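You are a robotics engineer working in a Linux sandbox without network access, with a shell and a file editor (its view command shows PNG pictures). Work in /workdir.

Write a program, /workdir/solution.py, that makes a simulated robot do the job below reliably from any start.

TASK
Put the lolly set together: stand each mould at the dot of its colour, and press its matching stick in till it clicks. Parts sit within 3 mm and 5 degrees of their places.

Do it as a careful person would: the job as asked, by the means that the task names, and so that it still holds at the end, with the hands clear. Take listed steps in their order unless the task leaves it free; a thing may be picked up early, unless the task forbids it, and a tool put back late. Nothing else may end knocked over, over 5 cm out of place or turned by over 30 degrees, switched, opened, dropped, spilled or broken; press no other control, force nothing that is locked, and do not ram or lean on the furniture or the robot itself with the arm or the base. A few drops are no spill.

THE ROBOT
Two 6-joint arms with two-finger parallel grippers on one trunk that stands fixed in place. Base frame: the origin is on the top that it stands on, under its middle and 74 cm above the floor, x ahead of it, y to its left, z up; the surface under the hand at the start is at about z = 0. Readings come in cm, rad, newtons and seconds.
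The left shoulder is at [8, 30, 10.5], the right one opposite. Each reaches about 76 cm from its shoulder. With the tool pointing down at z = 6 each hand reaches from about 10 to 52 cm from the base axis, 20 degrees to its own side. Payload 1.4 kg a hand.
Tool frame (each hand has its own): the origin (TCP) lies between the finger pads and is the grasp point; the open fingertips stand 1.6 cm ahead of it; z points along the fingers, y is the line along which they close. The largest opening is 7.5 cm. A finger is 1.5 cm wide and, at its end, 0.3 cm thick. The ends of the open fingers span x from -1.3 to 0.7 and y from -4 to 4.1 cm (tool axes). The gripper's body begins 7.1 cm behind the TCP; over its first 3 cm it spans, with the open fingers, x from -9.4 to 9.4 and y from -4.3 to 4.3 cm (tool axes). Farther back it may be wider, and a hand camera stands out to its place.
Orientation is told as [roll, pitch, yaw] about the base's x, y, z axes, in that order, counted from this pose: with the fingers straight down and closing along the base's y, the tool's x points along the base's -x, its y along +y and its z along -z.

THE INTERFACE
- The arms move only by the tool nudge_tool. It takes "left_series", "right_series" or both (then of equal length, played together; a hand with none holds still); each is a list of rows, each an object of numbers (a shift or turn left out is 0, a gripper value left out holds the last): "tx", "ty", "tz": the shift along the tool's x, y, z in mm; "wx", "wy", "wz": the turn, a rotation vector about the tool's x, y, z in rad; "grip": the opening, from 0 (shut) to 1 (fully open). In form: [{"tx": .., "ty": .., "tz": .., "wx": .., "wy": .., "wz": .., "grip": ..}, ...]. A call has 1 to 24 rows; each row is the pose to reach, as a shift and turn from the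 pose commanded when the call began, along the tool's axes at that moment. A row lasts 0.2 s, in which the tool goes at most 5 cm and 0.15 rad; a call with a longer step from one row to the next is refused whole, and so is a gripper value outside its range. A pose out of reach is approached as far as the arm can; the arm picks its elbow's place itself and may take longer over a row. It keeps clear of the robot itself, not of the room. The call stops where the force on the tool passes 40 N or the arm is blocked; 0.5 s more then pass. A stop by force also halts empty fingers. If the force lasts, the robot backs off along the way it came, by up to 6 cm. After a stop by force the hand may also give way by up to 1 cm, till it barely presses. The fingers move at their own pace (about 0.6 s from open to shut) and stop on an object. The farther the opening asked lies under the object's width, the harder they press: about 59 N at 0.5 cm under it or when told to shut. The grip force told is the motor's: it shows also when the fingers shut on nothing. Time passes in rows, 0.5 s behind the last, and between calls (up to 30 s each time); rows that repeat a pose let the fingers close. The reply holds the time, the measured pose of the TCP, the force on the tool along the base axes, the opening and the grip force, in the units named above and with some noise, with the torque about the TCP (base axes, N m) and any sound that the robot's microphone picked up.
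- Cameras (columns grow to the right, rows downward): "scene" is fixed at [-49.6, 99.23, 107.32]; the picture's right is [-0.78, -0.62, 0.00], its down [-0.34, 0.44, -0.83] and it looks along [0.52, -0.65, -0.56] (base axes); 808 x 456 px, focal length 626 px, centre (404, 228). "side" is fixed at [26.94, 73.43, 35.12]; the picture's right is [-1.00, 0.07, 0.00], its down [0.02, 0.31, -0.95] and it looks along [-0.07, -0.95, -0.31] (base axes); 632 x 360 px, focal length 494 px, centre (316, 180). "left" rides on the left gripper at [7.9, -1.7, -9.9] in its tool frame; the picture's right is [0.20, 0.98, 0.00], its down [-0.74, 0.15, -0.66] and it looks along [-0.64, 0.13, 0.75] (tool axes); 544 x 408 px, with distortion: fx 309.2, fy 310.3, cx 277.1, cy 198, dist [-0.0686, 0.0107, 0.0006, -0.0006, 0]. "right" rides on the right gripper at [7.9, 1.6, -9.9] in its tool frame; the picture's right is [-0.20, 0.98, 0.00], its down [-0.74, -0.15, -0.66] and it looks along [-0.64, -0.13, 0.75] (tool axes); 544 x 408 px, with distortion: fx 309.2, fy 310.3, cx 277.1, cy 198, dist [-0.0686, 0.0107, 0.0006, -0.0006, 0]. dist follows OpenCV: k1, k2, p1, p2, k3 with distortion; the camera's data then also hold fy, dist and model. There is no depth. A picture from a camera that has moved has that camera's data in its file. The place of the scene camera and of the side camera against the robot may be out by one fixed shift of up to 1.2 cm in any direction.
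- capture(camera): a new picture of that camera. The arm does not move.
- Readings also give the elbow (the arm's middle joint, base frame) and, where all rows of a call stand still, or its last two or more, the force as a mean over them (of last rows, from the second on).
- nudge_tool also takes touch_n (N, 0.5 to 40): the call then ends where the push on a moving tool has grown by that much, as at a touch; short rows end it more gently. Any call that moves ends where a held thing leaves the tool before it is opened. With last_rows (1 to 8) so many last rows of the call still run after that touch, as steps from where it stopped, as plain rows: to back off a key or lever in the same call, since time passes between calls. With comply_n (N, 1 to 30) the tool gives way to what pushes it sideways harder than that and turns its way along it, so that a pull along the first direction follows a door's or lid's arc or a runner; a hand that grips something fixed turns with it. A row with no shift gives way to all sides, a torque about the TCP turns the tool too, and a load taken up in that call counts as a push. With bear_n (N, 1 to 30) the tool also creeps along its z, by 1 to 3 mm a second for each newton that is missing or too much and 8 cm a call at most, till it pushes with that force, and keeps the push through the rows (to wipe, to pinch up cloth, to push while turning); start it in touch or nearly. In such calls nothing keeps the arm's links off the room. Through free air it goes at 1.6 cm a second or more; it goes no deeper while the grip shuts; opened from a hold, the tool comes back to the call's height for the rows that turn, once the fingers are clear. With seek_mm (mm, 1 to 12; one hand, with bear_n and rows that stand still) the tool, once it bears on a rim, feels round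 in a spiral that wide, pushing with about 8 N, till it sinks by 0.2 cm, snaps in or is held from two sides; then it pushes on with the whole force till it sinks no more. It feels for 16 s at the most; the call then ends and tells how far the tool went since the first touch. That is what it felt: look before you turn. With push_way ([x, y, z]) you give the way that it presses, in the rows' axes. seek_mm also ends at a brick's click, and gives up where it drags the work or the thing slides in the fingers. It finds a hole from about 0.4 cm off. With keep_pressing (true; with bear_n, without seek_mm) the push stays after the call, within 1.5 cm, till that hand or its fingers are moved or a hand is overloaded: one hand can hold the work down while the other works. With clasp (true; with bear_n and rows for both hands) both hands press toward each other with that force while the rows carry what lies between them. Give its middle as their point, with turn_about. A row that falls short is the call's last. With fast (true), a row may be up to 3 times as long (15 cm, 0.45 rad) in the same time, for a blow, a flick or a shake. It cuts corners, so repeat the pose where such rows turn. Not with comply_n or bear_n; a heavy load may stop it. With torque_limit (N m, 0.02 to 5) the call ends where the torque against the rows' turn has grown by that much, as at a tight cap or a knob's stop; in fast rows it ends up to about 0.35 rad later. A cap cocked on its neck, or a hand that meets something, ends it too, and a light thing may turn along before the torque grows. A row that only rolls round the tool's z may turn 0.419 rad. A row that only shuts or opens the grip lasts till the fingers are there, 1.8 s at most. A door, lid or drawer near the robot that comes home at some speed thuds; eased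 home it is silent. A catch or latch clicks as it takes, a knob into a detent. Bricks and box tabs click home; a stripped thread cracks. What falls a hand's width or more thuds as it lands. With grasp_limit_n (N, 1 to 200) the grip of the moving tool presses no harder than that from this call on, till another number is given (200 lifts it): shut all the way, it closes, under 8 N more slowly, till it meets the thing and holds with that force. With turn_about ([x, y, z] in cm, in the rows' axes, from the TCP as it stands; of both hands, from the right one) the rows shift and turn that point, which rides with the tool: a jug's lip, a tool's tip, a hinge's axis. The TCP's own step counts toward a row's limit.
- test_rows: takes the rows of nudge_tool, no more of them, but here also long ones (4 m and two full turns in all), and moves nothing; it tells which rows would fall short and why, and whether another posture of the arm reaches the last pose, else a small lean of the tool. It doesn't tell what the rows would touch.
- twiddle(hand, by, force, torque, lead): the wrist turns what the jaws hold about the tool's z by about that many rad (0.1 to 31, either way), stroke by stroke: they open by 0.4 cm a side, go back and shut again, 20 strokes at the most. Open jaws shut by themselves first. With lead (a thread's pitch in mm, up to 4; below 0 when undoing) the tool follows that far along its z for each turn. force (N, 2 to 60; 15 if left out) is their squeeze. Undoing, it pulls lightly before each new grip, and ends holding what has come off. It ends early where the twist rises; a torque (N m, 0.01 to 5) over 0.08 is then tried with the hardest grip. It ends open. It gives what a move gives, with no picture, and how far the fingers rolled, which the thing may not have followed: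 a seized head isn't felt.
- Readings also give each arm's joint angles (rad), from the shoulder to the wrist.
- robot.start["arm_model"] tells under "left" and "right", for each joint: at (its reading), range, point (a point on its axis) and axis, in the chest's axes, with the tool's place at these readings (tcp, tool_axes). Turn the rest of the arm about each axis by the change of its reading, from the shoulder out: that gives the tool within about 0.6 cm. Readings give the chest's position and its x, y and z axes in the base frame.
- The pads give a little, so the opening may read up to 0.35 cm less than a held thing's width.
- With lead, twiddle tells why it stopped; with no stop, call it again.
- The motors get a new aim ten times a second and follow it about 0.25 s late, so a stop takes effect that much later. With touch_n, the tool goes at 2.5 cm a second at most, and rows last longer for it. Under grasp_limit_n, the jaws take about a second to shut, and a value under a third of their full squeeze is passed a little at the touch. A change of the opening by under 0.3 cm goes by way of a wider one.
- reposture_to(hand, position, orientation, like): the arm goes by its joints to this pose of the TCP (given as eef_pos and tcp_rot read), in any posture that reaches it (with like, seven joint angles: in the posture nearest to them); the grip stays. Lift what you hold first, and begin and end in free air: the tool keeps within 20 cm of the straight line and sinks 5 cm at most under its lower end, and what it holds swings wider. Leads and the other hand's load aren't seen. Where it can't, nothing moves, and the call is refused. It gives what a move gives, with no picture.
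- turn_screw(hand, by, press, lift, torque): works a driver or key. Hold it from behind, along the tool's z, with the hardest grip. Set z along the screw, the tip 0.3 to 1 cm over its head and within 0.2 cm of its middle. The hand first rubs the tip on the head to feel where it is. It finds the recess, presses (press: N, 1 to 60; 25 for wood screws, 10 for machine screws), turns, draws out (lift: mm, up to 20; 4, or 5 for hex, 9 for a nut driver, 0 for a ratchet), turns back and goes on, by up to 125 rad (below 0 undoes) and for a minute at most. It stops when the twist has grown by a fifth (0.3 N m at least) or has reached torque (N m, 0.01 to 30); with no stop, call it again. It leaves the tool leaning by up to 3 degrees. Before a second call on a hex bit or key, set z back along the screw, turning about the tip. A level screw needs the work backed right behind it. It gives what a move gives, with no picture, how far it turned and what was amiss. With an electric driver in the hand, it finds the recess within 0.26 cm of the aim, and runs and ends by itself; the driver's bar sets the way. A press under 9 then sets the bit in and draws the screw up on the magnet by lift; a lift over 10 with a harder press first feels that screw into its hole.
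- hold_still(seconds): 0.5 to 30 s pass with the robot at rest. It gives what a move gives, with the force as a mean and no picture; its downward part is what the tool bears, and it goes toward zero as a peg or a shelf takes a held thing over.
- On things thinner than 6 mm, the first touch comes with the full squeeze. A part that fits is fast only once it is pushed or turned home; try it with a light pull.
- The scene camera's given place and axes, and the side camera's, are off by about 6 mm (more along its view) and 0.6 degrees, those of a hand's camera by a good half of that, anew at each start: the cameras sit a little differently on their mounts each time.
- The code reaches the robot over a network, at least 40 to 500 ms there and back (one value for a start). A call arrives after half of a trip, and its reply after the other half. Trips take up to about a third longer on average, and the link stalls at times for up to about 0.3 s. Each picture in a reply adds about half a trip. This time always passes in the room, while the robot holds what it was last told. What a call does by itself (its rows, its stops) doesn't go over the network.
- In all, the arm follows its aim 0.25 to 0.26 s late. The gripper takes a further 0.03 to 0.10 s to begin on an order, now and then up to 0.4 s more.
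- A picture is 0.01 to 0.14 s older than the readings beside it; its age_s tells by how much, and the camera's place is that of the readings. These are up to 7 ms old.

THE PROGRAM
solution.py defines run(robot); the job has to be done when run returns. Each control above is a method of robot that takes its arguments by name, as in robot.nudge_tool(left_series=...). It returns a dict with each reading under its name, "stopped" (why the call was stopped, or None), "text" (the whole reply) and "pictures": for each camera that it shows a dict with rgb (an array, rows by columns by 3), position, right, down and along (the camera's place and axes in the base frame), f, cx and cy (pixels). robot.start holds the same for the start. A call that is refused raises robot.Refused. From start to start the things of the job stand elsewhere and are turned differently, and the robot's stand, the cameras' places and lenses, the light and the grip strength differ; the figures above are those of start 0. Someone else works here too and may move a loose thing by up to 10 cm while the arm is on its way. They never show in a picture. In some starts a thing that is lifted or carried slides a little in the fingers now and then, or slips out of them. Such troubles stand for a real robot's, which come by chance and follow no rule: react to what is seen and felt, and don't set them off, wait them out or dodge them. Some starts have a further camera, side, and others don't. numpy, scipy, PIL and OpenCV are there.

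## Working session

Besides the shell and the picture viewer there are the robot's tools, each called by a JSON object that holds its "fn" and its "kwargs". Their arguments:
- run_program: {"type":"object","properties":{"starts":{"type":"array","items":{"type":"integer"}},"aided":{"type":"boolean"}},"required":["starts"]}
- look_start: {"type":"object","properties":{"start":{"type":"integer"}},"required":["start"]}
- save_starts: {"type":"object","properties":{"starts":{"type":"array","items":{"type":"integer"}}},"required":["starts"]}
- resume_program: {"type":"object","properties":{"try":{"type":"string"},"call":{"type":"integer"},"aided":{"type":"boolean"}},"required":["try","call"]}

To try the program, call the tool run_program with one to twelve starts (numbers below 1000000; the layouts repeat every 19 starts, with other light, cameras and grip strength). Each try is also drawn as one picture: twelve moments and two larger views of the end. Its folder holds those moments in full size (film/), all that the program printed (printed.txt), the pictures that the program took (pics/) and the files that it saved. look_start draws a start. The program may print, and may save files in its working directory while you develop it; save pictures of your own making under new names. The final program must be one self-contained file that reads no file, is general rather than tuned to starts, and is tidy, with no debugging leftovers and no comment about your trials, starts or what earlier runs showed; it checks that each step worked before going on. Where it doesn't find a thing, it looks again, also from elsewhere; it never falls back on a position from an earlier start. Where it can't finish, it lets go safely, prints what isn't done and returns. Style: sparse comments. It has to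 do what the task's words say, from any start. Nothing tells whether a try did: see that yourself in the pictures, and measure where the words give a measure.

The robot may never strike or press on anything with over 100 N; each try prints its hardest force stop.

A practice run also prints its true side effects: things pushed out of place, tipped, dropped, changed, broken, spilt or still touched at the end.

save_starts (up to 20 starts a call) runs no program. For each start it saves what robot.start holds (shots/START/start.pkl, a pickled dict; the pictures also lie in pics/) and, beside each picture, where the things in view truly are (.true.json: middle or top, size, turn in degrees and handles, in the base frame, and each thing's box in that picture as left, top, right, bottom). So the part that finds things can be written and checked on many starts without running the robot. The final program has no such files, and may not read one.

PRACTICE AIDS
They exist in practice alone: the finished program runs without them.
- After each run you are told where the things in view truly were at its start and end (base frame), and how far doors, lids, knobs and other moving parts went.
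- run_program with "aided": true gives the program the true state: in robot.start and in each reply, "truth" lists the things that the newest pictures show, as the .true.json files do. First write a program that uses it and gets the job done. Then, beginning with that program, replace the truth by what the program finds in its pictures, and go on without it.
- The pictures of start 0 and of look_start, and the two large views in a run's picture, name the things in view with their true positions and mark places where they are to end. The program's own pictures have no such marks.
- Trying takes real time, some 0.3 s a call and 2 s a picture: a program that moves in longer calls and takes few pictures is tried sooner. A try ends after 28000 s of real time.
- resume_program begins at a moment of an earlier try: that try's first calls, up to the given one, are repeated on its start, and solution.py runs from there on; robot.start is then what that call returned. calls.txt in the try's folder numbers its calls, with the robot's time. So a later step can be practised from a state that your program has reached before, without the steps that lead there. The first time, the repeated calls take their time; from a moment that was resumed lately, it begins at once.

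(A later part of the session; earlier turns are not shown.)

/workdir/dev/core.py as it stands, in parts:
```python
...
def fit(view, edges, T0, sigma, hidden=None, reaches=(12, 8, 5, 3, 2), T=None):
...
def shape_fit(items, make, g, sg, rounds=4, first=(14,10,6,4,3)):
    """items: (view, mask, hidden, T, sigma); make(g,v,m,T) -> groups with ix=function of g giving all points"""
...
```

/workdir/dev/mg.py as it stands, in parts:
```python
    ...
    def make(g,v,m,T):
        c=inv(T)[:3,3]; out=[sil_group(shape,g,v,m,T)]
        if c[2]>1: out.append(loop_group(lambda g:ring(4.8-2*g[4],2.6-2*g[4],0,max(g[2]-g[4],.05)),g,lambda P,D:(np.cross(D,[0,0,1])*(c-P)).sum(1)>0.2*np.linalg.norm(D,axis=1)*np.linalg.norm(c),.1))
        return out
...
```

```bash
cd /workdir; cat dev/core.py; cat dev/e5.py
```

```text
from vis import *
COLOURS = ('red', 'yellow', 'green', 'blue')
HUES = {'red': (-25, 15, 0.38), 'yellow': (40, 68, 0.66), 'green': (85, 165, 0.38), 'blue': (200, 250, 0.48)}
def colour_masks(rgb):
    hsv = cv2.cvtColor(cv2.GaussianBlur(rgb.astype(np.float32) / 255, (0, 0), 0.7), cv2.COLOR_RGB2HSV)
    h, s, v = hsv[..., 0], hsv[..., 1], hsv[..., 2]
    return {c: ((h - lo) % 360 < hi - lo) & (s > sat) & (s * v > 0.09) for c, (lo, hi, sat) in HUES.items()}
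def ring(w, d, z, r=0.0, n=4):
    if r == 0:
        return np.array([[w/2, d/2, z], [-w/2, d/2, z], [-w/2, -d/2, z], [w/2, -d/2, z]])
    pts = []
    for k, (sx, sy) in enumerate(((1, 1), (-1, 1), (-1, -1), (1, -1))):
        for a in np.radians(90 * k + np.linspace(0, 90, n)):
            pts.append([sx * (w/2 - r) + r * np.cos(a), sy * (d/2 - r) + r * np.sin(a), z])
    return np.array(pts)
def flat(P): return P[:, :2] / np.maximum(P[:, 2:], 1e-2)
def hull(P):
    return cv2.convexHull(flat(P).astype(np.float32), clockwise=False, returnPoints=False)[:, 0]
def outline(view, parts, gap=3.0):
    """parts in camera frame -> (a, b, t) into the stacked vertices"""
    hulls = [hull(P) for P in parts]
    A, B, S, base = [], [], [], 0
    for i, (P, H) in enumerate(zip(parts, hulls)):
        xy = flat(P)[H] * view.f
        seg = np.linalg.norm(np.roll(xy, -1, 0) - xy, axis=1)
        run = np.r_[0, np.cumsum(seg)]
        at = np.arange(gap / 2, run[-1], max(gap, run[-1]/400))
        k = np.searchsorted(run, at) - 1
        a, b, t = H[k], np.roll(H, -1)[k], (at - run[k]) / seg[k]
        q = flat(P[a] * (1 - t[:, None]) + P[b] * t[:, None]) * view.f
        keep = np.ones(len(q), bool)
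        for j, (Q, G) in enumerate(zip(parts, hulls)):
            if j != i:
                g = flat(Q)[G] * view.f
                e = np.roll(g, -1, 0) - g
                n = np.c_[e[:, 1], -e[:, 0]] / (np.linalg.norm(e, axis=1)[:, None]+1e-9)
                keep &= (q @ n.T - (g * n).sum(1)).max(1) > 1.0
        A.append(a[keep] + base); B.append(b[keep] + base); S.append(t[keep]); base += len(P)
    return np.concatenate(A), np.concatenate(B), np.concatenate(S)
def normals(view, P, D):
    uv = view.px(P)
    e = view.px(P + 1e-3 * D) - uv
    return uv, np.c_[e[:, 1], -e[:, 0]] / (np.linalg.norm(e, axis=1)[:, None] + 1e-12)
def grab(img, uv):
    return cv2.remap(img, uv[..., 0].astype(np.float32), uv[..., 1].astype(np.float32), cv2.INTER_LINEAR, borderMode=cv2.BORDER_REPLICATE)
def find_edges(view, uv, n, reach, mask=None, sign=1):
    t = np.arange(-reach - 3, reach + 3.01, 0.5)
    at = uv[:, None] + t[None, :, None] * n[:, None]
    side = np.c_[-n[:, 1], n[:, 0]][:, None]
    prof = sum(grab(view.img, at + k * side) for k in (-1, 0, 1)) / 3
    step = prof[:, :-3] - prof[:, 3:]
    tm = (t[:-3] + t[3:]) / 2
    if mask is None:
        g = np.linalg.norm(step, axis=2)/1.7 * (step.sum(2) > 0); gate = 1
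    else:
        g = np.linalg.norm(step, axis=2)/1.7
        m = grab(mask.astype(np.float32), at)
        m = np.pad(m, ((0,0),(4,4)), mode='edge')
        gate = np.maximum(m[:, 0:-11], m[:, 2:-9]) * (1 - m[:, 10:-1])
    peak = np.zeros_like(g, bool); peak[:, 2:-2] = (g[:, 2:-2] >= g[:, 1:-3]) & (g[:, 2:-2] > g[:, 3:-1])
    score = np.sqrt(g) * gate * peak * np.exp(-0.5 * (tm / reach) ** 2) * (np.abs(tm) <= reach+.5)
    k = np.clip(score.argmax(1), 2, len(tm) - 3); i = np.arange(len(k))
    a, b, c = g[i, k - 2], g[i, k], g[i, k + 2]
    off = tm[k] + np.clip(0.5 * (a - c) / np.minimum(a - 2 * b + c, -1e-6), -.5, .5)
    ok = (score[i, k] > 1.5) & (b > 7)
    return off, ok
def fill(view, parts, grow=0, out=None):
    m = np.zeros((view.h, view.w), np.uint8) if out is None else out
    for P in parts:
        if P[:,2].min() < 0.5: continue
        H = P[hull(P)]
        t = np.linspace(0, 1, 4, endpoint=False)[None, :, None]
        L = (H[:, None] * (1 - t) + np.roll(H, -1, 0)[:, None] * t).reshape(-1, 3)
        cv2.fillPoly(m, [np.round(np.clip(view.px(L), -3000, 3000) * 8).astype(np.int32)], 1, cv2.LINE_8, 3)
    return cv2.dilate(m, np.ones((2 * grow + 1,) * 2, np.uint8)) if grow else m
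def clear(view, uv, hidden, edge=4):
    u = np.round(uv).astype(int)
    ok = (u[:, 0] >= edge) & (u[:, 0] < view.w - edge) & (u[:, 1] >= edge) & (u[:, 1] < view.h - edge)
    if hidden is not None: ok[ok] = hidden[u[ok, 1], u[ok, 0]] == 0
    return ok
def show_outline(v, parts, s=3, img=None, col=(255,0,255)):
    a = img if img is not None else cv2.resize(v.rgb[...,::-1], None, fx=s, fy=s, interpolation=cv2.INTER_CUBIC)
    A,B,t = outline(v, parts, 2); V=np.vstack(parts); P=V[A]*(1-t[:,None])+V[B]*t[:,None]
    for u in (v.px(P)+.5)*s-.5:
        if abs(u).max()<5000: cv2.circle(a,(int(round(u[0])),int(round(u[1]))),0 if s<3 else 1,col,-1)
    return a
MOUNT = {'left': pose(rv(np.radians([-34.33,-27.98,74.70])), [7.88,-1.65,-9.85]), 'right': pose(rv(np.radians([-29.5,-36.28,96.80])), [7.90,1.66,-10.07])}
FINGER = [(1.6, 0.64, -0.44, 0.02, 0.29), (0.23, 0.67, -1.65, 0.01, 0.51), (-1.17, 0.68, -2.92, 0.09, 0.76),
          (-3.31, 0.69, -4.83, 0.22, 1.63), (-5.38, 0.66, -7.5, 0.34, 2.53), (-6.26, 0.67, -9.0, 0.27, 2.52)]
def finger_parts(w):
    parts = []
    for s in (1, -1):
        R = [np.array([[xf, s*(w/2+yi), z], [xf, s*(w/2+yo), z], [xb, s*(w/2+yi+.25), z], [xb, s*(w/2+yi), z]]) for z, xf, xb, yi, yo in FINGER]
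        parts += [np.vstack(R[i:i+2]) for i in range(len(R)-1)]
    return parts
def palm(w):
    return np.vstack([ring(6.0, max(w+5.4, 9), z)+[-2.25,0,0] for z in (-6.0, -8.0)])
def silhouette(view, parts, T):
    A, B, t = outline(view, [ap(T, P) for P in parts])
    V = np.vstack(parts)
    return V[A] * (1 - t[:, None]) + V[B] * t[:, None], V[B] - V[A], (A,B,t[:,None])
def solve(view, T, T0, sigma, P, q, n, scale):
    for _ in range(3):
        C = ap(T, P); uv = view.px(C)
        r = ((uv - q) * n).sum(1)
        G = np.stack([((view.px(C + 1e-4 * T[:3, k]) - uv) * n).sum(1) / 1e-4 for k in range(3)], 1)
        J = np.c_[G, np.cross(P, G)]
        W = 0.5 / (1 + (r / scale) ** 2) ** 2
        D = inv(T0) @ T
        e = np.r_[D[:3, 3], logm(D[:3, :3])]
        H = J.T @ (J * W[:, None]) + np.diag(sigma ** -2.0)
        T = T @ twist(-np.linalg.solve(H, J.T @ (W * r) + e / sigma ** 2))
    return T, ((view.px(ap(T, P)) - q) * n).sum(1), H
def fit(view, edges, T0, sigma, hidden=None, reaches=(12, 8, 5, 3, 2), T=None):
    sigma = np.array(sigma, float); sigma[3:] = np.radians(sigma[3:])
    T = T0 if T is None else T
    for reach in reaches:
        found, seen, sel = [], 0, []
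        for P, D, mask, ix in edges(T):
            uv, n = normals(view, ap(T, P), D @ T[:3, :3].T)
            vis = clear(view, uv, hidden)
            seen += vis.sum()
            if vis.any():
                off, ok = find_edges(view, uv[vis], n[vis], reach, mask)
                found.append(np.c_[P[vis], uv[vis] + off[:, None] * n[vis], n[vis]][ok])
                sel.append((ix, np.flatnonzero(vis)[ok]))
        if seen < 12: return T, 0, None
        F = np.vstack(found)
        T, r, H = solve(view, T, T0, sigma, F[:, :3], F[:, 3:5], F[:, 5:], 0.7 * reach)
    return T, (np.abs(r) < 1.0).sum() / seen, dict(r=r,H=H,P=F[:,:3],q=F[:,3:5],n=F[:,5:],sel=sel)
def calibrate(view, hand, w):
    f = cv2.GaussianBlur(view.img, (0, 0), .7)
    dark = (f.max(2) < 95) & (f[..., 0] > f[..., 2] - 4) & (np.ptp(f, axis=2) < 30)
    parts = finger_parts(w)
    def edges(T):
        P, D, i = silhouette(view, parts, T); k = (P[:, 2] > -5.3) & (view.px(ap(T,P))[:,1] < 300)
        return [(P[k], D[k], dark, None)]
    T, good, _ = fit(view, edges, inv(MOUNT[hand]), [.35, .35, .35, .3, .3, .3], None, (24, 16, 10, 6, 3, 2))
    return inv(T), good
def hand_mask(view, mount, w, grow=2):
    return fill(view, [ap(inv(mount), P) for P in finger_parts(w) + [palm(w)]], grow)
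def loop(R, gap=0.15):
    E = np.roll(R, -1, 0) - R; A=[];S=[]
    for i,e in enumerate(E):
        n=max(1,int(round(np.linalg.norm(e)/gap))); A+=[i]*n; S+=list((np.arange(n)+.5)/n)
    A=np.array(A); return A,(A+1)%len(R),np.array(S)[:,None]
def shape_fit(items, make, g, sg, rounds=4, first=(14,10,6,4,3)):
    """items: (view, mask, hidden, T, sigma); make(g,v,m,T) -> groups with ix=function of g giving all points"""
    g=np.array(g,float); g0=g.copy(); Ts=[it[3] for it in items]
    for rd in range(rounds):
        obs=[]
        for i,(v,m,hid,T0,sig) in enumerate(items):
            Ts[i],good,o=fit(v,lambda T:make(g,v,m,T),T0,sig,hid,first if rd==0 else (3,2),Ts[i]); obs.append(o); o['good']=good
        def pts(gg,o): return np.vstack([f(gg)[k] for f,k in o['sel']])
        base=[pts(g,o) for o in obs]; dP=[np.stack([(pts(g+1e-3*e,o)-b)/1e-3 for e in np.eye(len(g))],-1) for o,b in zip(obs,base)]
        def res(x):
            r=[]
            for i,(it,o) in enumerate(zip(items,obs)):
                T=Ts[i]@twist(x[len(g)+6*i:len(g)+6*i+6]); P=base[i]+dP[i]@(x[:len(g)]-g)
                e=((it[0].px(ap(T,P))-o['q'])*o['n']).sum(1); r.append(np.sign(e)*.7*np.sqrt(np.log1p((e/.7)**2)))
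                D=inv(it[3])@T; r.append(np.r_[D[:3,3],np.degrees(logm(D[:3,:3]))]/it[4]*1.)
            return np.r_[np.concatenate(r),(x[:len(g)]-g0)/sg*1.]
        s=least_squares(res,np.r_[g,np.zeros(6*len(items))],max_nfev=8)
        g=s.x[:len(g)]; Ts=[T@twist(s.x[len(g)+6*i:len(g)+6*i+6]) for i,T in enumerate(Ts)]
        print(g,round(np.median(np.abs(s.fun)),3),np.round([o['good'] for o in obs],2))
    return g,Ts,obs
def sil_group(shape,g,v,m,T):
    P,D,(A,B,t)=silhouette(v,shape(g),T)
    def f(gg): V=np.vstack(shape(gg)); return V[A]*(1-t)+V[B]*t
    return P,D,m,f
def loop_group(shape,g,keep=None,gap=.15):
    R=shape(g); A,B,t=loop(R,gap); P=R[A]*(1-t)+R[B]*t; D=R[B]-R[A]
    if keep is not None: k=keep(P,D); A,B,t,P,D=A[k],B[k],t[k],P[k],D[k]
    def f(gg): V=shape(gg); return V[A]*(1-t)+V[B]*t
    return P,D,None,f
def show_obs(items,Ts,obs,out,s=2,size=(200,210),cols=4):
    ims=[]
    for it,T,o in zip(items,Ts,obs):
        v=it[0]; a=cv2.resize(v.rgb[...,::-1], None, fx=s, fy=s, interpolation=cv2.INTER_CUBIC); uv=v.px(ap(T,o['P']))
        for u,r in zip((uv+.5)*s-.5,o['r']): cv2.circle(a,(int(round(u[0])),int(round(u[1]))),1 if abs(r)>.6 else 0,(255,255,0) if abs(r)<.6 else (255,0,255),-1)
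        c=(uv.min(0)+uv.max(0))/2 if size else (v.w/2,v.h/2)
        ims.append(cv2.getRectSubPix(a,(int(size[0]*s),int(size[1]*s)),tuple(map(float,c*s))) if size else a)
    while len(ims)%cols: ims.append(ims[0]*0)
    cv2.imwrite(out,np.vstack([np.hstack(ims[i:i+cols]) for i in range(0,len(ims),cols)]))
def hand_poses(p, beta, gamma, dl=6.4, dr=0.6, yaw=0):
    M = pose(rz(yaw)@rx(90-gamma), p)
    R = M @ pose(DOWN, [0,0,-dr])
    Lt = M @ pose(rx(-90) @ rz(-90)@ry(-beta)@DOWN, [0,0.6,-dl])
    return M, Lt, R
def run(robot):
    b = Bot(robot)
    ch = {h: Chain(robot.start,h) for h in BASE}
    tr = {t['name']:t for t in robot.start['truth']}
    def go(h,T,**k):
        T=leaned(ch[h],h,T)
        r=b.move(h,T,**k); print(h, T[:3,3], 'err', b.err(h), 'F', r[h+'_wrist_force'], r[h+'_gripper_width'], r[h+'_finger_force'])
    def grip(h,g):
        r=b.move(h,b.cmd[h],grip=g,hold=4); print(h,'grip',b.err(h),r[h+'_wrist_force'], r[h+'_gripper_width'], r[h+'_finger_force'])
    go('right', tool([20,-50,18],0))
    go('right', tool([24,-25,19],0),grip=.6)
    m=tr['red lolly mould']; c=np.array(m['centre']); y=m['yaw']
    d=rz(y)@[1,0,0]
    p=c-2.0*d
    go('left', tool([p[0],p[1],12],y,-15)); b.cap('left')
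    go('left', tool([p[0],p[1],7],y,-15)); b.cap('left')
    go('left', tool([p[0],p[1],2.7],y,-15),step=1); b.cap('left')
    grip('left',0); b.cap('left')
    go('left', tool([p[0],p[1],10],y,-15),step=2); b.cap('left')
    M,Lt,R = hand_poses([28,-2,18],15,35)
    go('left',Lt); b.cap('left')
    go('right',R@pose(None,[0,0,-10])); b.cap('right')
    go('right',R@pose(None,[5,0,-6])); b.cap('right')
    go('right',R@pose(None,[0,0,-4])); b.cap('right'); b.cap('left')
    go('right',R,step=1); b.cap('right'); b.cap('left')
    grip('right',0); b.cap('right'); b.cap('left')
    grip('left',1); b.cap('right'); b.cap('scene')
    go('left',Lt@pose(None,[2,0,-6])); b.cap('right'); b.cap('left')
    go('left',tool([30,18,16],-90,-35))
    s=tr['lolly stand']; S=pose(rz(s['yaw']),[*s['centre'][:2],0])
    p=ap(S,[-7.8,0,0]); y=s['yaw']+90
    go('right',tool([p[0],p[1],17],y)); b.cap('right');b.cap('left')
    go('right',tool([p[0],p[1],15],y)); b.cap('right')
    go('right',tool([p[0],p[1],12],y),step=.5); b.cap('right')
    go('right',tool([p[0],p[1],9],y),step=.5); b.cap('right')
    go('right',tool([p[0],p[1],8.4],y),step=.5); b.cap('right')
    grip('right',.5); b.cap('right')
    go('right',tool([p[0],p[1],15],y)); b.cap('right')
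    s=tr['red lolly stick']; c=np.array(s['centre']); ys=s['yaw']+90
    go('right', tool([28,-30,18],0))
    go('right', tool([c[0],c[1],17],ys),grip=.45)
    go('right', tool([c[0],c[1],10.3],ys),step=1)
    grip('right',0)
    go('right', tool([c[0],c[1],17.5],ys),step=1)
    go('right', tool([24,-25,19],0))
    go('right', tool([26,-2,17],0))
    go('left', tool([26,13,12],-90,-10)); b.cap('left')
    go('right', tool([26,-2,17],0,0,45)); b.cap('left')
    go('right', tool([26,-2,17],0,0,75)); b.cap('left')
    go('right', tool([26,-2,17],70,0,0)); b.cap('left')
    go('right', tool([26,-2,17],70,-50,0)); b.cap('left')
    go('left',tool([30,18,16],-90,-35))
    go('right',tool([p[0],p[1],19],y)); b.cap('right')
    go('right',tool([p[0],p[1],15],y)); b.cap('right')
    b.save()
def ap(T, P): return np.asarray(P,float) @ T[:3,:3].T + T[:3,3]
```

View /workdir/start0/pics/000_scene.png

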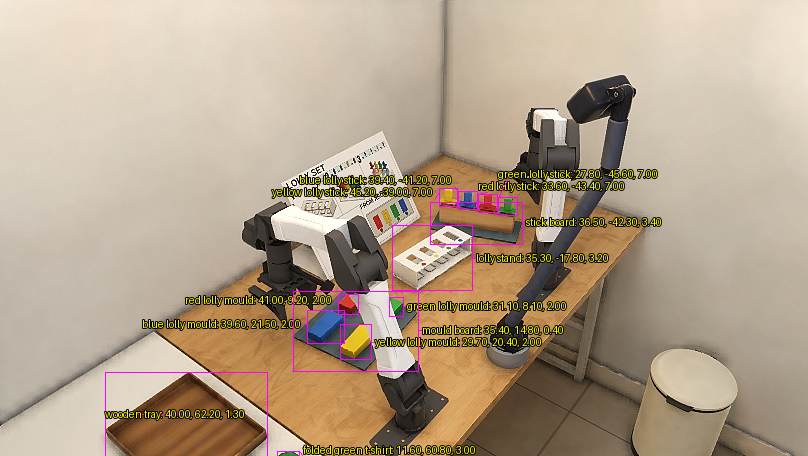

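```bash
cd /workdir; cat dev/mg.py; cat dev/sg.py; ls runs/007_start4 runs/007_start4/pics | head -80; cat shots/4/pics/*scene.true.json | head -80
```

```text
from core import *
st=pickle.load(open('../shots/4/start.pkl','rb'))
MT={}
for h in ('left','right'):
    MT[h],g=calibrate(View(st['pictures'][h]),h,7.5); print(h,MT[h][:3,3],g)
def tpose(t):
    c=np.array(t['centre'],float)
    if 'mould' in t['name']: return pose(rz(t['yaw'])@ry(90)@rz(90),c)@pose(None,[0,0,4.4])
    if 'stick' in t['name']: return pose(rz(t['yaw']+90),[c[0],c[1],7.7])
    return pose(rz(t['yaw']+90),[c[0],c[1],0])
def caps(run): return [d for d in load(run) if d['tag']=='cap' and d['h'] in ('left','right')]
def item(d,col,Tw,sig,tool_frame=False):
    h=d['h']; v=View(d['pictures'][h]); C=read_pose(d,h)@MT[h]
    return (v,colour_masks(v.rgb)[col],hand_mask(v,MT[h],d[h+'_gripper_width']),inv(MT[h] if tool_frame else C)@Tw,np.array(sig,float))
tr={t['name']:t for t in st['truth']} if 'truth' in st else {t['name']:t for t in load('007_start4')[0]['truth']}
L=caps('007_start4'); K=caps('003_start4') if 0 else None

cur={}; K=[]
for d in load('003_start4'):
    cur={**cur,**d}
    if d['tag']=='cap' and d['h']!='scene': K.append(cur)
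if __name__=='__main__':
    lying=[.6,.3,.6,2,5,2]; free=[.6,.6,.6,5,5,5]; held=[.6,.05,.6,.7,5,.7]
    items=[item(L[i],c,tpose(tr[c+' lolly mould']),lying) for i,c in ((0,'red'),(2,'red'),(1,'green'),(15,'green'),(11,'green'))]
    items+=[item(K[i],c,tpose(tr[c+' lolly mould']),lying) for i,c in ((10,'red'),(2,'green'))]
    Lt=pose(rx(-90) @ rz(-90)@ry(-13)@DOWN, [0,1.1,-7.2])
    items+=[item(L[i],'red',inv(Lt),free,True) for i in (4,)]
    items+=[item(L[i],'red',inv(pose(DOWN,[-.5,0,0])),held,True) for i in (15,17,19)]
    items+=[item(L[16],'red',read_pose(L[16],'right')@inv(pose(DOWN,[-.5,0,0])),free)]
    shape=lambda g:[np.vstack([ring(4.8,2.6,0,g[2]),ring(g[0],g[1],-8.8,g[3])])]
    def make(g,v,m,T):
        c=inv(T)[:3,3]; out=[sil_group(shape,g,v,m,T)]
        if c[2]>1: out.append(loop_group(lambda g:ring(4.8-2*g[4],2.6-2*g[4],0,max(g[2]-g[4],.05)),g,lambda P,D:(np.cross(D,[0,0,1])*(c-P)).sum(1)>0.2*np.linalg.norm(D,axis=1)*np.linalg.norm(c),.1))
        return out
    g,Ts,obs=shape_fit(items,make,[4.1,2.2,.4,.4,.15],np.array([.3,.3,.2,.2,.1]))
    show_obs(items,Ts,obs,'../v/a.png')
    for i in (8,9,10): X=inv(MT['right']@Ts[i]); print(X[:3,3],np.degrees(logm(X[:3,:3]@DOWN)))
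from mg import *
def make(g,v,m,T):
    c=inv(T)[:3,3]
    out=[loop_group(lambda g:ring(g[0],g[1],6.3)[::-1],g,gap=.4)]
    for k in range(4):
        out.append(loop_group(lambda g,k=k:ring(g[3],g[4],6.3)+[0,(k-1.5)*g[2],0],g,gap=.25))
        a=np.radians(np.arange(0,360,18))
        out.append(loop_group(lambda g,k=k:np.c_[g[6]*np.cos(a)-g[5],g[6]*np.sin(a)+(k-1.5)*g[2],6.3+0*a],g,gap=1))
    if c[0]<-5.5: out.append(loop_group(lambda g:ring(10,23.6,g[7])[::-1],g,lambda P,D:P[:,0]<-4.99,gap=.4))
    return out
S=tpose(tr['lolly stand'])
items=[item(K[i],'red',S,[.5,.5,.5,2,2,2]) for i in (0,1,2,3,4)]+[item(L[i],'red',S,[.5,.5,.5,2,2,2]) for i in (7,)]
g,Ts,obs=shape_fit(items,make,[9,23.2,5.2,4.65,2.6,3.5,.65,.4],np.array([.3,.3,.003,.2,.2,.2,.2,.2]),first=(10,8,6,4,3))
show_obs(items,Ts,obs,'../v/b.png',1.5,None,2)
runs/007_start4:
calls.txt
film
film.png
log.pkl
pics
printed.txt
solution.py

runs/007_start4/pics:
000_left.json
000_left.png
000_right.json
000_right.png
000_scene.json
000_scene.png
000_side.json
000_side.png
005_left.json
005_left.png
007_left.json
007_left.png
009_left.json
009_left.png
012_left.json
012_left.png
014_left.json
014_left.png
016_left.json
016_left.png
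019_right.json
019_right.png
021_right.json
021_right.png
023_right.json
023_right.png
024_left.json
024_left.png
026_right.json
026_right.png
027_left.json
027_left.png
030_right.json
030_right.png
031_left.json
031_left.png
033_right.json
033_right.png
034_scene.json
034_scene.png
036_right.json
036_right.png
037_left.json
037_left.png
041_right.json
041_right.png
042_left.json
042_left.png
044_right.json
044_right.png
046_right.json
046_right.png
049_right.json
049_right.png
051_right.json
051_right.png
053_right.json
053_right.png
055_right.json
055_right.png
067_left.json
067_left.png
070_left.json
070_left.png
072_left.json
072_left.png
075_left.json
075_left.png
077_left.json
077_left.png
{"time_s": 0.0, "things": [{"name": "lolly stand", "centre": [34.3, -13.0, 3.2], "size": [23.6, 10.0, 6.3], "yaw": -72.0, "tilt": 0, "foot_top_z": [0.0, 6.3], "box": [356, 223, 473, 337]}, {"name": "red lolly mould", "centre": [37.2, 8.4, 2.0], "size": [2.6, 4.8, 8.8], "yaw": -96.0, "tilt": 89, "foot_top_z": [0.6, 3.4], "box": [274, 300, 336, 345]}, {"name": "yellow lolly mould", "centre": [28.6, 21.8, 2.0], "size": [2.6, 4.8, 8.8], "yaw": -96.0, "tilt": 89, "foot_top_z": [0.6, 3.4], "box": [234, 369, 288, 418]}, {"name": "green lolly mould", "centre": [27.2, 9.5, 2.0], "size": [2.6, 4.8, 8.8], "yaw": -96.0, "tilt": 89, "foot_top_z": [0.6, 3.4], "box": [298, 337, 364, 388]}, {"name": "blue lolly mould", "centre": [38.5, 20.8, 2.0], "size": [2.6, 4.8, 8.8], "yaw": -96.0, "tilt": 89, "foot_top_z": [0.6, 3.4], "box": [219, 328, 264, 370]}, {"name": "red lolly stick", "centre": [33.7, -47.4, 7.0], "size": [3.0, 5.2, 10.3], "yaw": -81.0, "tilt": 0, "foot_top_z": [1.8, 12.1], "box": [537, 173, 566, 202]}, {"name": "yellow lolly stick", "centre": [46.0, -45.6, 7.0], "size": [3.0, 5.2, 10.3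], "yaw": -81.0, "tilt": 0, "foot_top_z": [1.8, 12.1], "box": [488, 153, 516, 181]}, {"name": "green lolly stick", "centre": [27.6, -48.4, 7.0], "size": [3.0, 5.2, 10.3], "yaw": -81.0, "tilt": 0, "foot_top_z": [1.8, 12.1], "box": [564, 184, 594, 214]}, {"name": "blue lolly stick", "centre": [39.9, -46.5, 7.0], "size": [3.0, 5.2, 10.3], "yaw": -81.0, "tilt": 0, "foot_top_z": [1.8, 12.1], "box": [512, 163, 540, 191]}, {"name": "mould board", "centre": [32.9, 15.1, 0.4], "size": [24.0, 22.0, 0.8], "yaw": -96.0, "tilt": 0, "foot_top_z": [0.0, 0.8], "box": [218, 297, 383, 442]}, {"name": "stick board", "centre": [36.8, -47.0, 3.4], "size": [12.0, 27.0, 6.8], "yaw": -81.0, "tilt": 0, "foot_top_z": [0.0, 6.8], "box": [468, 174, 605, 257]}, {"name": "wooden tray", "centre": [40.0, 62.2, 1.3], "size": [21.0, 27.0, 2.5], "yaw": -90.0, "tilt": 0, "foot_top_z": [0.0, 2.5], "box": [0, 438, 4, 456]}, {"name": "folded green t-shirt", "centre": [11.6, 60.8, 3.0], "size": [18.0, 19.9, 2.0], "yaw": -89.0, "tilt": 0, "foot_top_z": [1.8, 4.3]}, {"name": "folded green t-shirt", "centre": [12.1, 61.3, 1.0], "size": [18.0, 19.9, 2.0], "yaw": -91.0, "tilt": 0, "foot_top_z": [-0.2, 2.2]}]}
```

```bash
cd /workdir; cat dev/mont.py; python dev/mont.py v/a.png 4 0.8 runs/007_start4/pics/{005_left,009_left,016_left,019_right,023_right,026_right,036_right,041_right,044_right,046_right,051_right,055_right}.png
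```

```text
import sys,cv2,numpy as np
out,cols,scale=sys.argv[1],int(sys.argv[2]),float(sys.argv[3])
ims=[]
for f in sys.argv[4:]:
    a=cv2.imread(f); a=cv2.resize(a,None,fx=scale,fy=scale,interpolation=cv2.INTER_CUBIC if scale>1 else cv2.INTER_AREA)
    cv2.putText(a,f.split('/')[-1],(4,14),0,.5,(0,0,0),3);cv2.putText(a,f.split('/')[-1],(4,14),0,.5,(255,255,255),1)
    ims.append(a)
h=max(a.shape[0] for a in ims); w=max(a.shape[1] for a in ims)
rows=(len(ims)+cols-1)//cols
M=np.zeros((rows*h,cols*w,3),np.uint8)
for i,a in enumerate(ims): M[i//cols*h:i//cols*h+a.shape[0], i%cols*w:i%cols*w+a.shape[1]]=a
cv2.imwrite(out,M)
```

View /workdir/v/a.png

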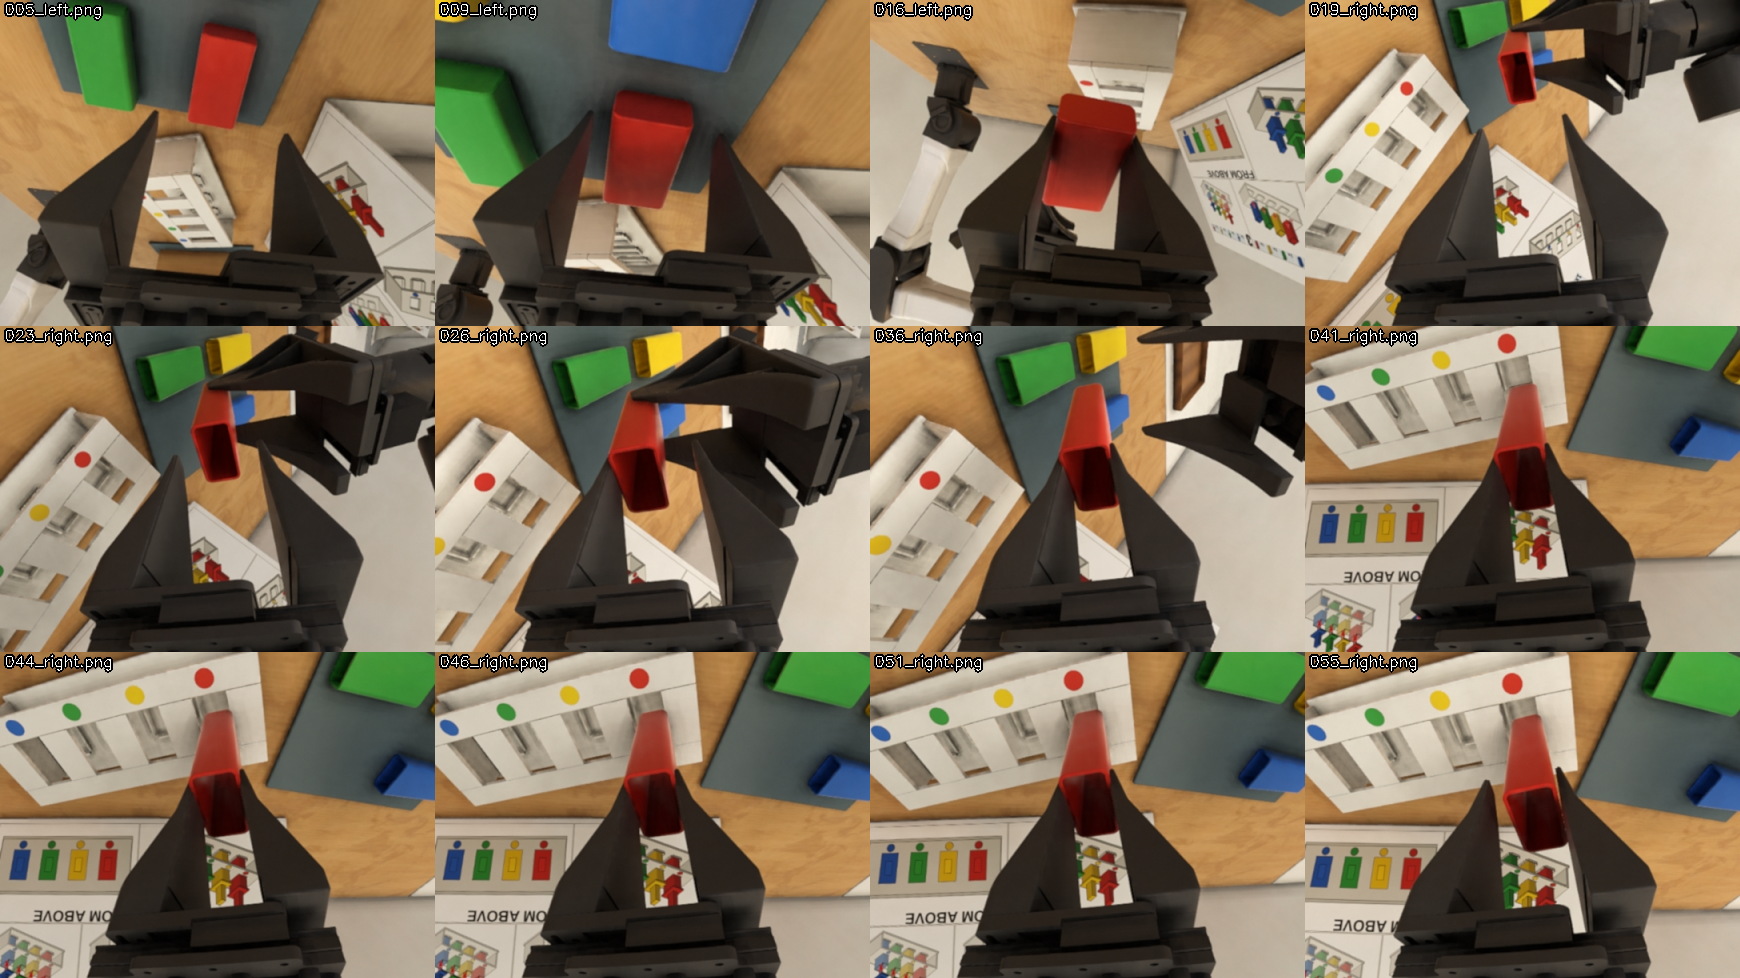

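```bash
cd /workdir/dev; python - <<'E'
import re
s=open('mg.py').read()
s=s.replace("((0,'red'),(2,'red'),(1,'green'),(15,'green'),(11,'green'))","((0,'red'),(2,'red'),(1,'green'),(15,'green'),(8,'green'))")
open('mg.py','w').write(s)
E
python - <<'E'
import sys; sys.path.insert(0,'/workdir/dev')
import os; os.chdir('/workdir/dev')
from mg import *
for i,d in enumerate(L): print(i,d['h'],d['time'],np.round(d[d['h']+'_eef_pos'],1),d[d['h']+'_gripper_width'])
for i,d in enumerate(K): print(i,d['h'],d['time'],np.round(d[d['h']+'_eef_pos'],1),d[d['h']+'_gripper_width'])
E
cd /workdir; python dev/mont.py v/a.png 4 0.8 runs/007_start4/pics/{067_left,070_left,072_left,075_left,077_left}.png runs/007_start4/pics/08*.png; ls runs/003_start4/pics/*.png
```

```text
left [  8.301  -1.703 -10.674] 0.8701923076923077
right [  7.943   1.838 -10.214] 0.8847926267281107
0 left 7.9 [37.5 10.6 12.2] 7.52
1 left 9.2 [37.6 10.5  7.4] 7.52
2 left 11.2 [37.7 10.4  3.3] 7.52
3 left 13.1 [37.6 10.4  3.2] 4.29
4 left 14.9 [37.3 10.6  9.4] 4.29
5 left 17.0 [28.2  3.7 14.7] 4.29
6 right 19.6 [28.1 -9.9 23.6] 4.49
7 right 21.1 [23.1 -6.5 21.2] 4.49
8 right 22.5 [27.6 -4.9 19.8] 4.49
9 left 22.5 [28.2  3.8 14.7] 4.29
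10 right 24.4 [27.9 -1.7 18.1] 4.49
11 left 24.4 [28.2  3.8 14.7] 4.29
12 right 26.5 [28.  -1.9 17.5] 2.47
13 left 26.5 [28.1  3.8 14.7] 4.29
14 right 28.6 [28.  -1.9 17.5] 2.47
15 right 30.3 [28.  -1.8 17.5] 2.47
16 left 30.3 [28.2  9.5 16.6] 7.46
17 right 34.5 [31.8 -5.7 17. ] 2.47
18 left 34.5 [29.9 17.8 16. ] 7.46
19 right 35.8 [31.8 -5.6 15.4] 2.47
20 right 38.0 [31.8 -5.6 15.3] 2.47
21 right 40.1 [31.5 -5.9 14.8] 2.47
22 right 41.5 [31.5 -5.9 14.6] 2.47
23 right 43.4 [31.6 -5.8  9. ] 3.82
24 right 45.0 [32.  -5.7 14.3] 3.77
25 left 63.2 [25.9 13.  12. ] 7.46
26 left 65.5 [25.9 13.  12. ] 7.46
27 left 67.5 [25.9 13.  12. ] 7.46
28 left 71.0 [25.9 13.  12. ] 7.46
29 left 73.2 [25.9 13.  12. ] 7.46
30 right 77.8 [31.6 -5.4 19.1] 1.11
31 right 79.1 [32.  -4.9 15.6] 1.11
0 right 5.8 [ 31.1 -15.5  14. ] 7.52
1 right 7.2 [ 34.  -13.3  11. ] 7.52
2 right 11.0 [ 34.  -16.   12.7] 7.52
3 right 18.0 [ 34.1 -14.   12.7] 7.52
4 right 21.1 [ 27.9 -14.    9.8] 7.52
5 right 22.6 [ 22.  -13.9   5.9] 7.52
6 right 27.1 [ 30.  -44.8  17. ] 7.52
7 right 30.4 [ 35.  -42.9  16.2] 7.52
8 right 32.2 [ 35.  -33.1  11.9] 7.52
9 left 40.0 [33.  15.  12.2] 7.52
10 left 41.6 [32.8  9.1  8. ] 7.52
11 left 43.6 [33.  12.  19.6] 7.52
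12 right 47.5 [ 27.8 -12.2  19.7] 7.52
13 right 51.4 [ 27.8 -12.2  19.7] 7.52
runs/003_start4/pics/000_left.png
runs/003_start4/pics/000_right.png
runs/003_start4/pics/000_scene.png
runs/003_start4/pics/000_side.png
runs/003_start4/pics/005_right.png
runs/003_start4/pics/007_right.png
runs/003_start4/pics/010_right.png
runs/003_start4/pics/014_right.png
runs/003_start4/pics/016_right.png
runs/003_start4/pics/018_right.png
runs/003_start4/pics/022_right.png
runs/003_start4/pics/025_right.png
runs/003_start4/pics/027_right.png
runs/003_start4/pics/032_left.png
runs/003_start4/pics/035_left.png
runs/003_start4/pics/037_left.png
runs/003_start4/pics/040_right.png
runs/003_start4/pics/042_right.png
runs/003_start4/pics/043_scene.png
```

View /workdir/v/a.png

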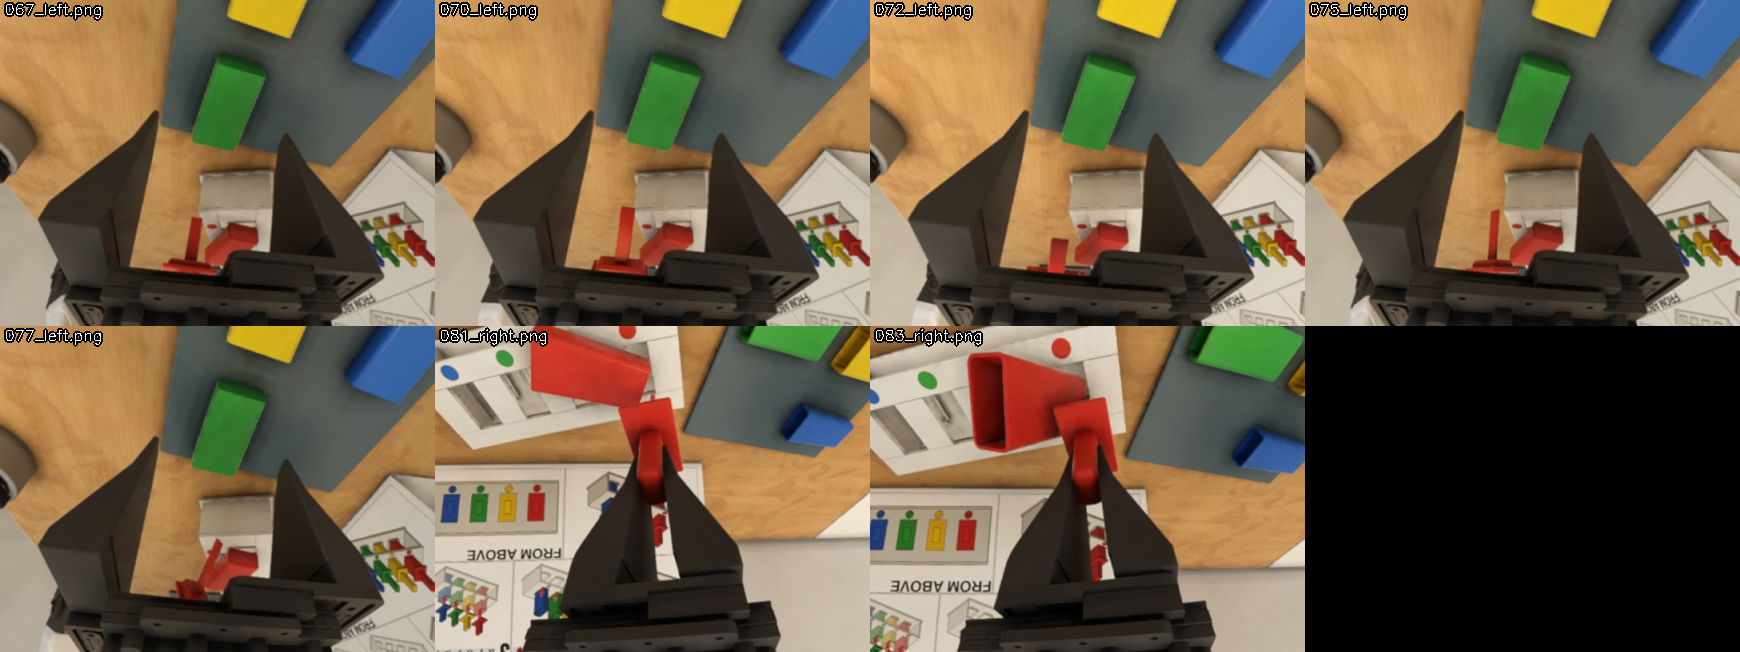

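```bash
cd /workdir/dev; python - <<'E'
s=open('mg.py').read()
s=s.replace("((0,'red'),(2,'red'),(1,'green'),(15,'green'),(8,'green'))","((0,'red'),(2,'red'),(0,'green'),(15,'green'),(25,'green'))")
open('mg.py','w').write(s)
E
time python mg.py
```

```text
left [  8.301  -1.703 -10.674] 0.8701923076923077
right [  7.943   1.838 -10.214] 0.8847926267281107Traceback (most recent call last):
  File "/workdir/dev/mg.py", line 35, in <module>
    g,Ts,obs=shape_fit(items,make,[4.1,2.2,.4,.4,.15],np.array([.3,.3,.2,.2,.1]))
             ~~~~~~~~~^^^^^^^^^^^^^^^^^^^^^^^^^^^^^^^^^^^^^^^^^^^^^^^^^^^^^^^^^^^
  File "/workdir/dev/core.py", line 153, in shape_fit
    Ts[i],good,o=fit(v,lambda T:make(g,v,m,T),T0,sig,hid,first if rd==0 else (3,2),Ts[i]); obs.append(o); o['good']=good
                                                                                                          ~^^^^^^^^
TypeError: 'NoneType' object does not support item assignment

real	0m1.848s
user	0m1.694s
sys	0m0.227s
```

View /workdir/v/a.png

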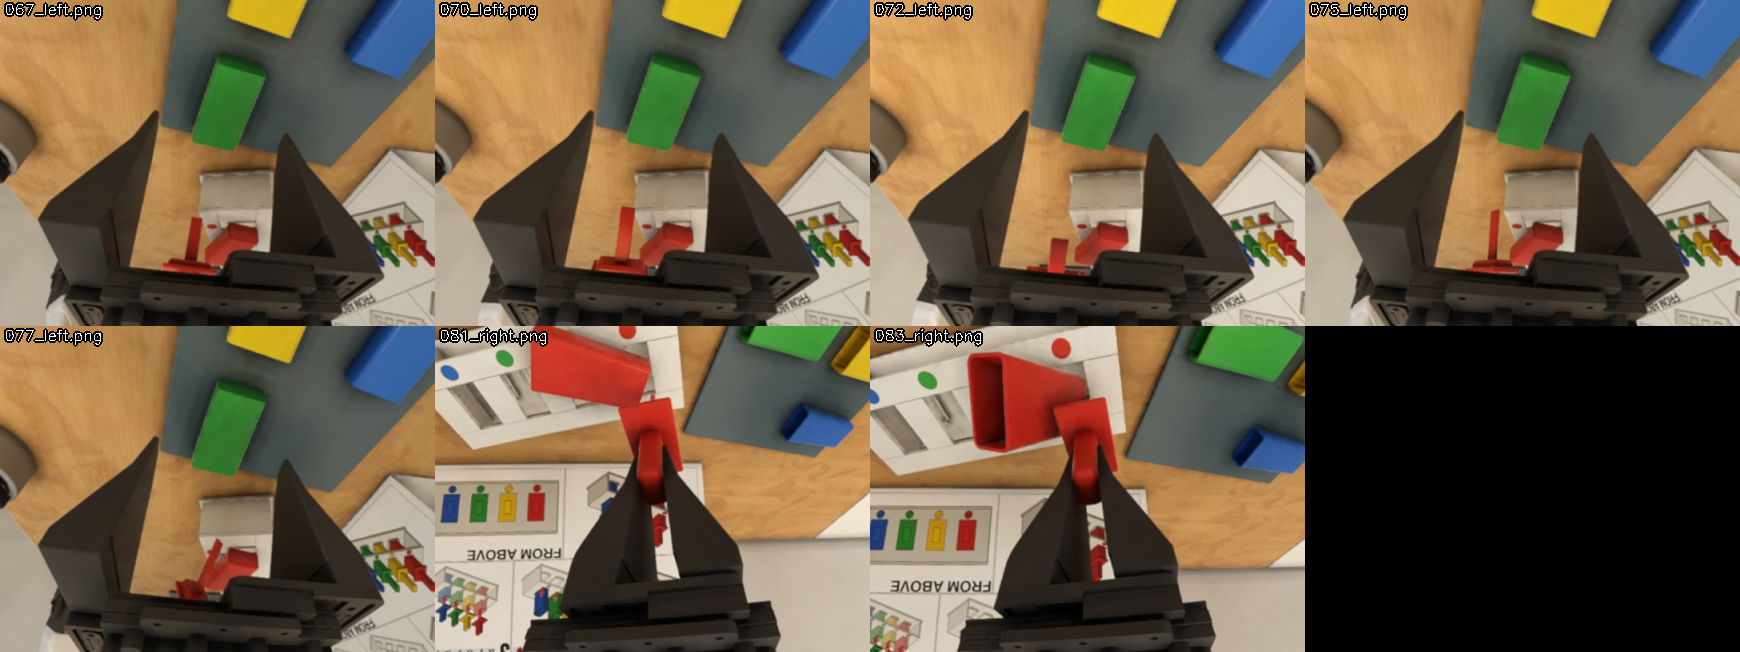

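```bash
cd /workdir/dev; python - <<'E'
s=open('mg.py').read()
s=s.replace("    g,Ts,obs=shape_fit(items","    g0=[4.1,2.2,.4,.4,.15]; ok=[fit(it[0],lambda T:make(g0,it[0],it[1],T),it[3],it[4],it[2])[2] is not None for it in items]; print(ok); items=[it for it,k in zip(items,ok) if k]\n    g,Ts,obs=shape_fit(items")
s=s.replace("for i in (8,9,10): X","for i in range(len(Ts)-4,len(Ts)): X")
open('mg.py','w').write(s)
E
time python mg.py
```

```text
left [  8.301  -1.703 -10.674] 0.8701923076923077
right [  7.943   1.838 -10.214] 0.8847926267281107
[True, True, True, True, True, True, False, True, True, True, True, True]
[4.152 2.271 0.467 0.51  0.202] 0.172 [0.95 0.89 0.66 0.98 0.9  0.96 0.99 0.98 0.84 0.72 0.89]
[4.163 2.279 0.47  0.516 0.212] 0.171 [0.96 0.92 0.65 0.99 0.91 0.99 0.99 0.97 0.86 0.73 0.92]
[4.163 2.277 0.469 0.515 0.215] 0.171 [0.97 0.92 0.65 0.99 0.91 0.99 0.99 0.97 0.85 0.73 0.92]
[4.162 2.282 0.47  0.518 0.216] 0.17 [0.97 0.92 0.66 0.99 0.91 0.99 0.99 0.97 0.85 0.74 0.92]
[-0.735  0.013  0.254] [-0.862 -1.673 -0.309]
[-0.802 -0.019  0.339] [-0.573 -1.441  0.356]
[-0.798 -0.022  0.338] [ 0.287 -1.41   0.567]
[ -0.232   6.381 -10.906] [-89.346 -56.028 -50.004]
real	0m9.571s
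user	0m11.810s
sys	0m0.241s
```

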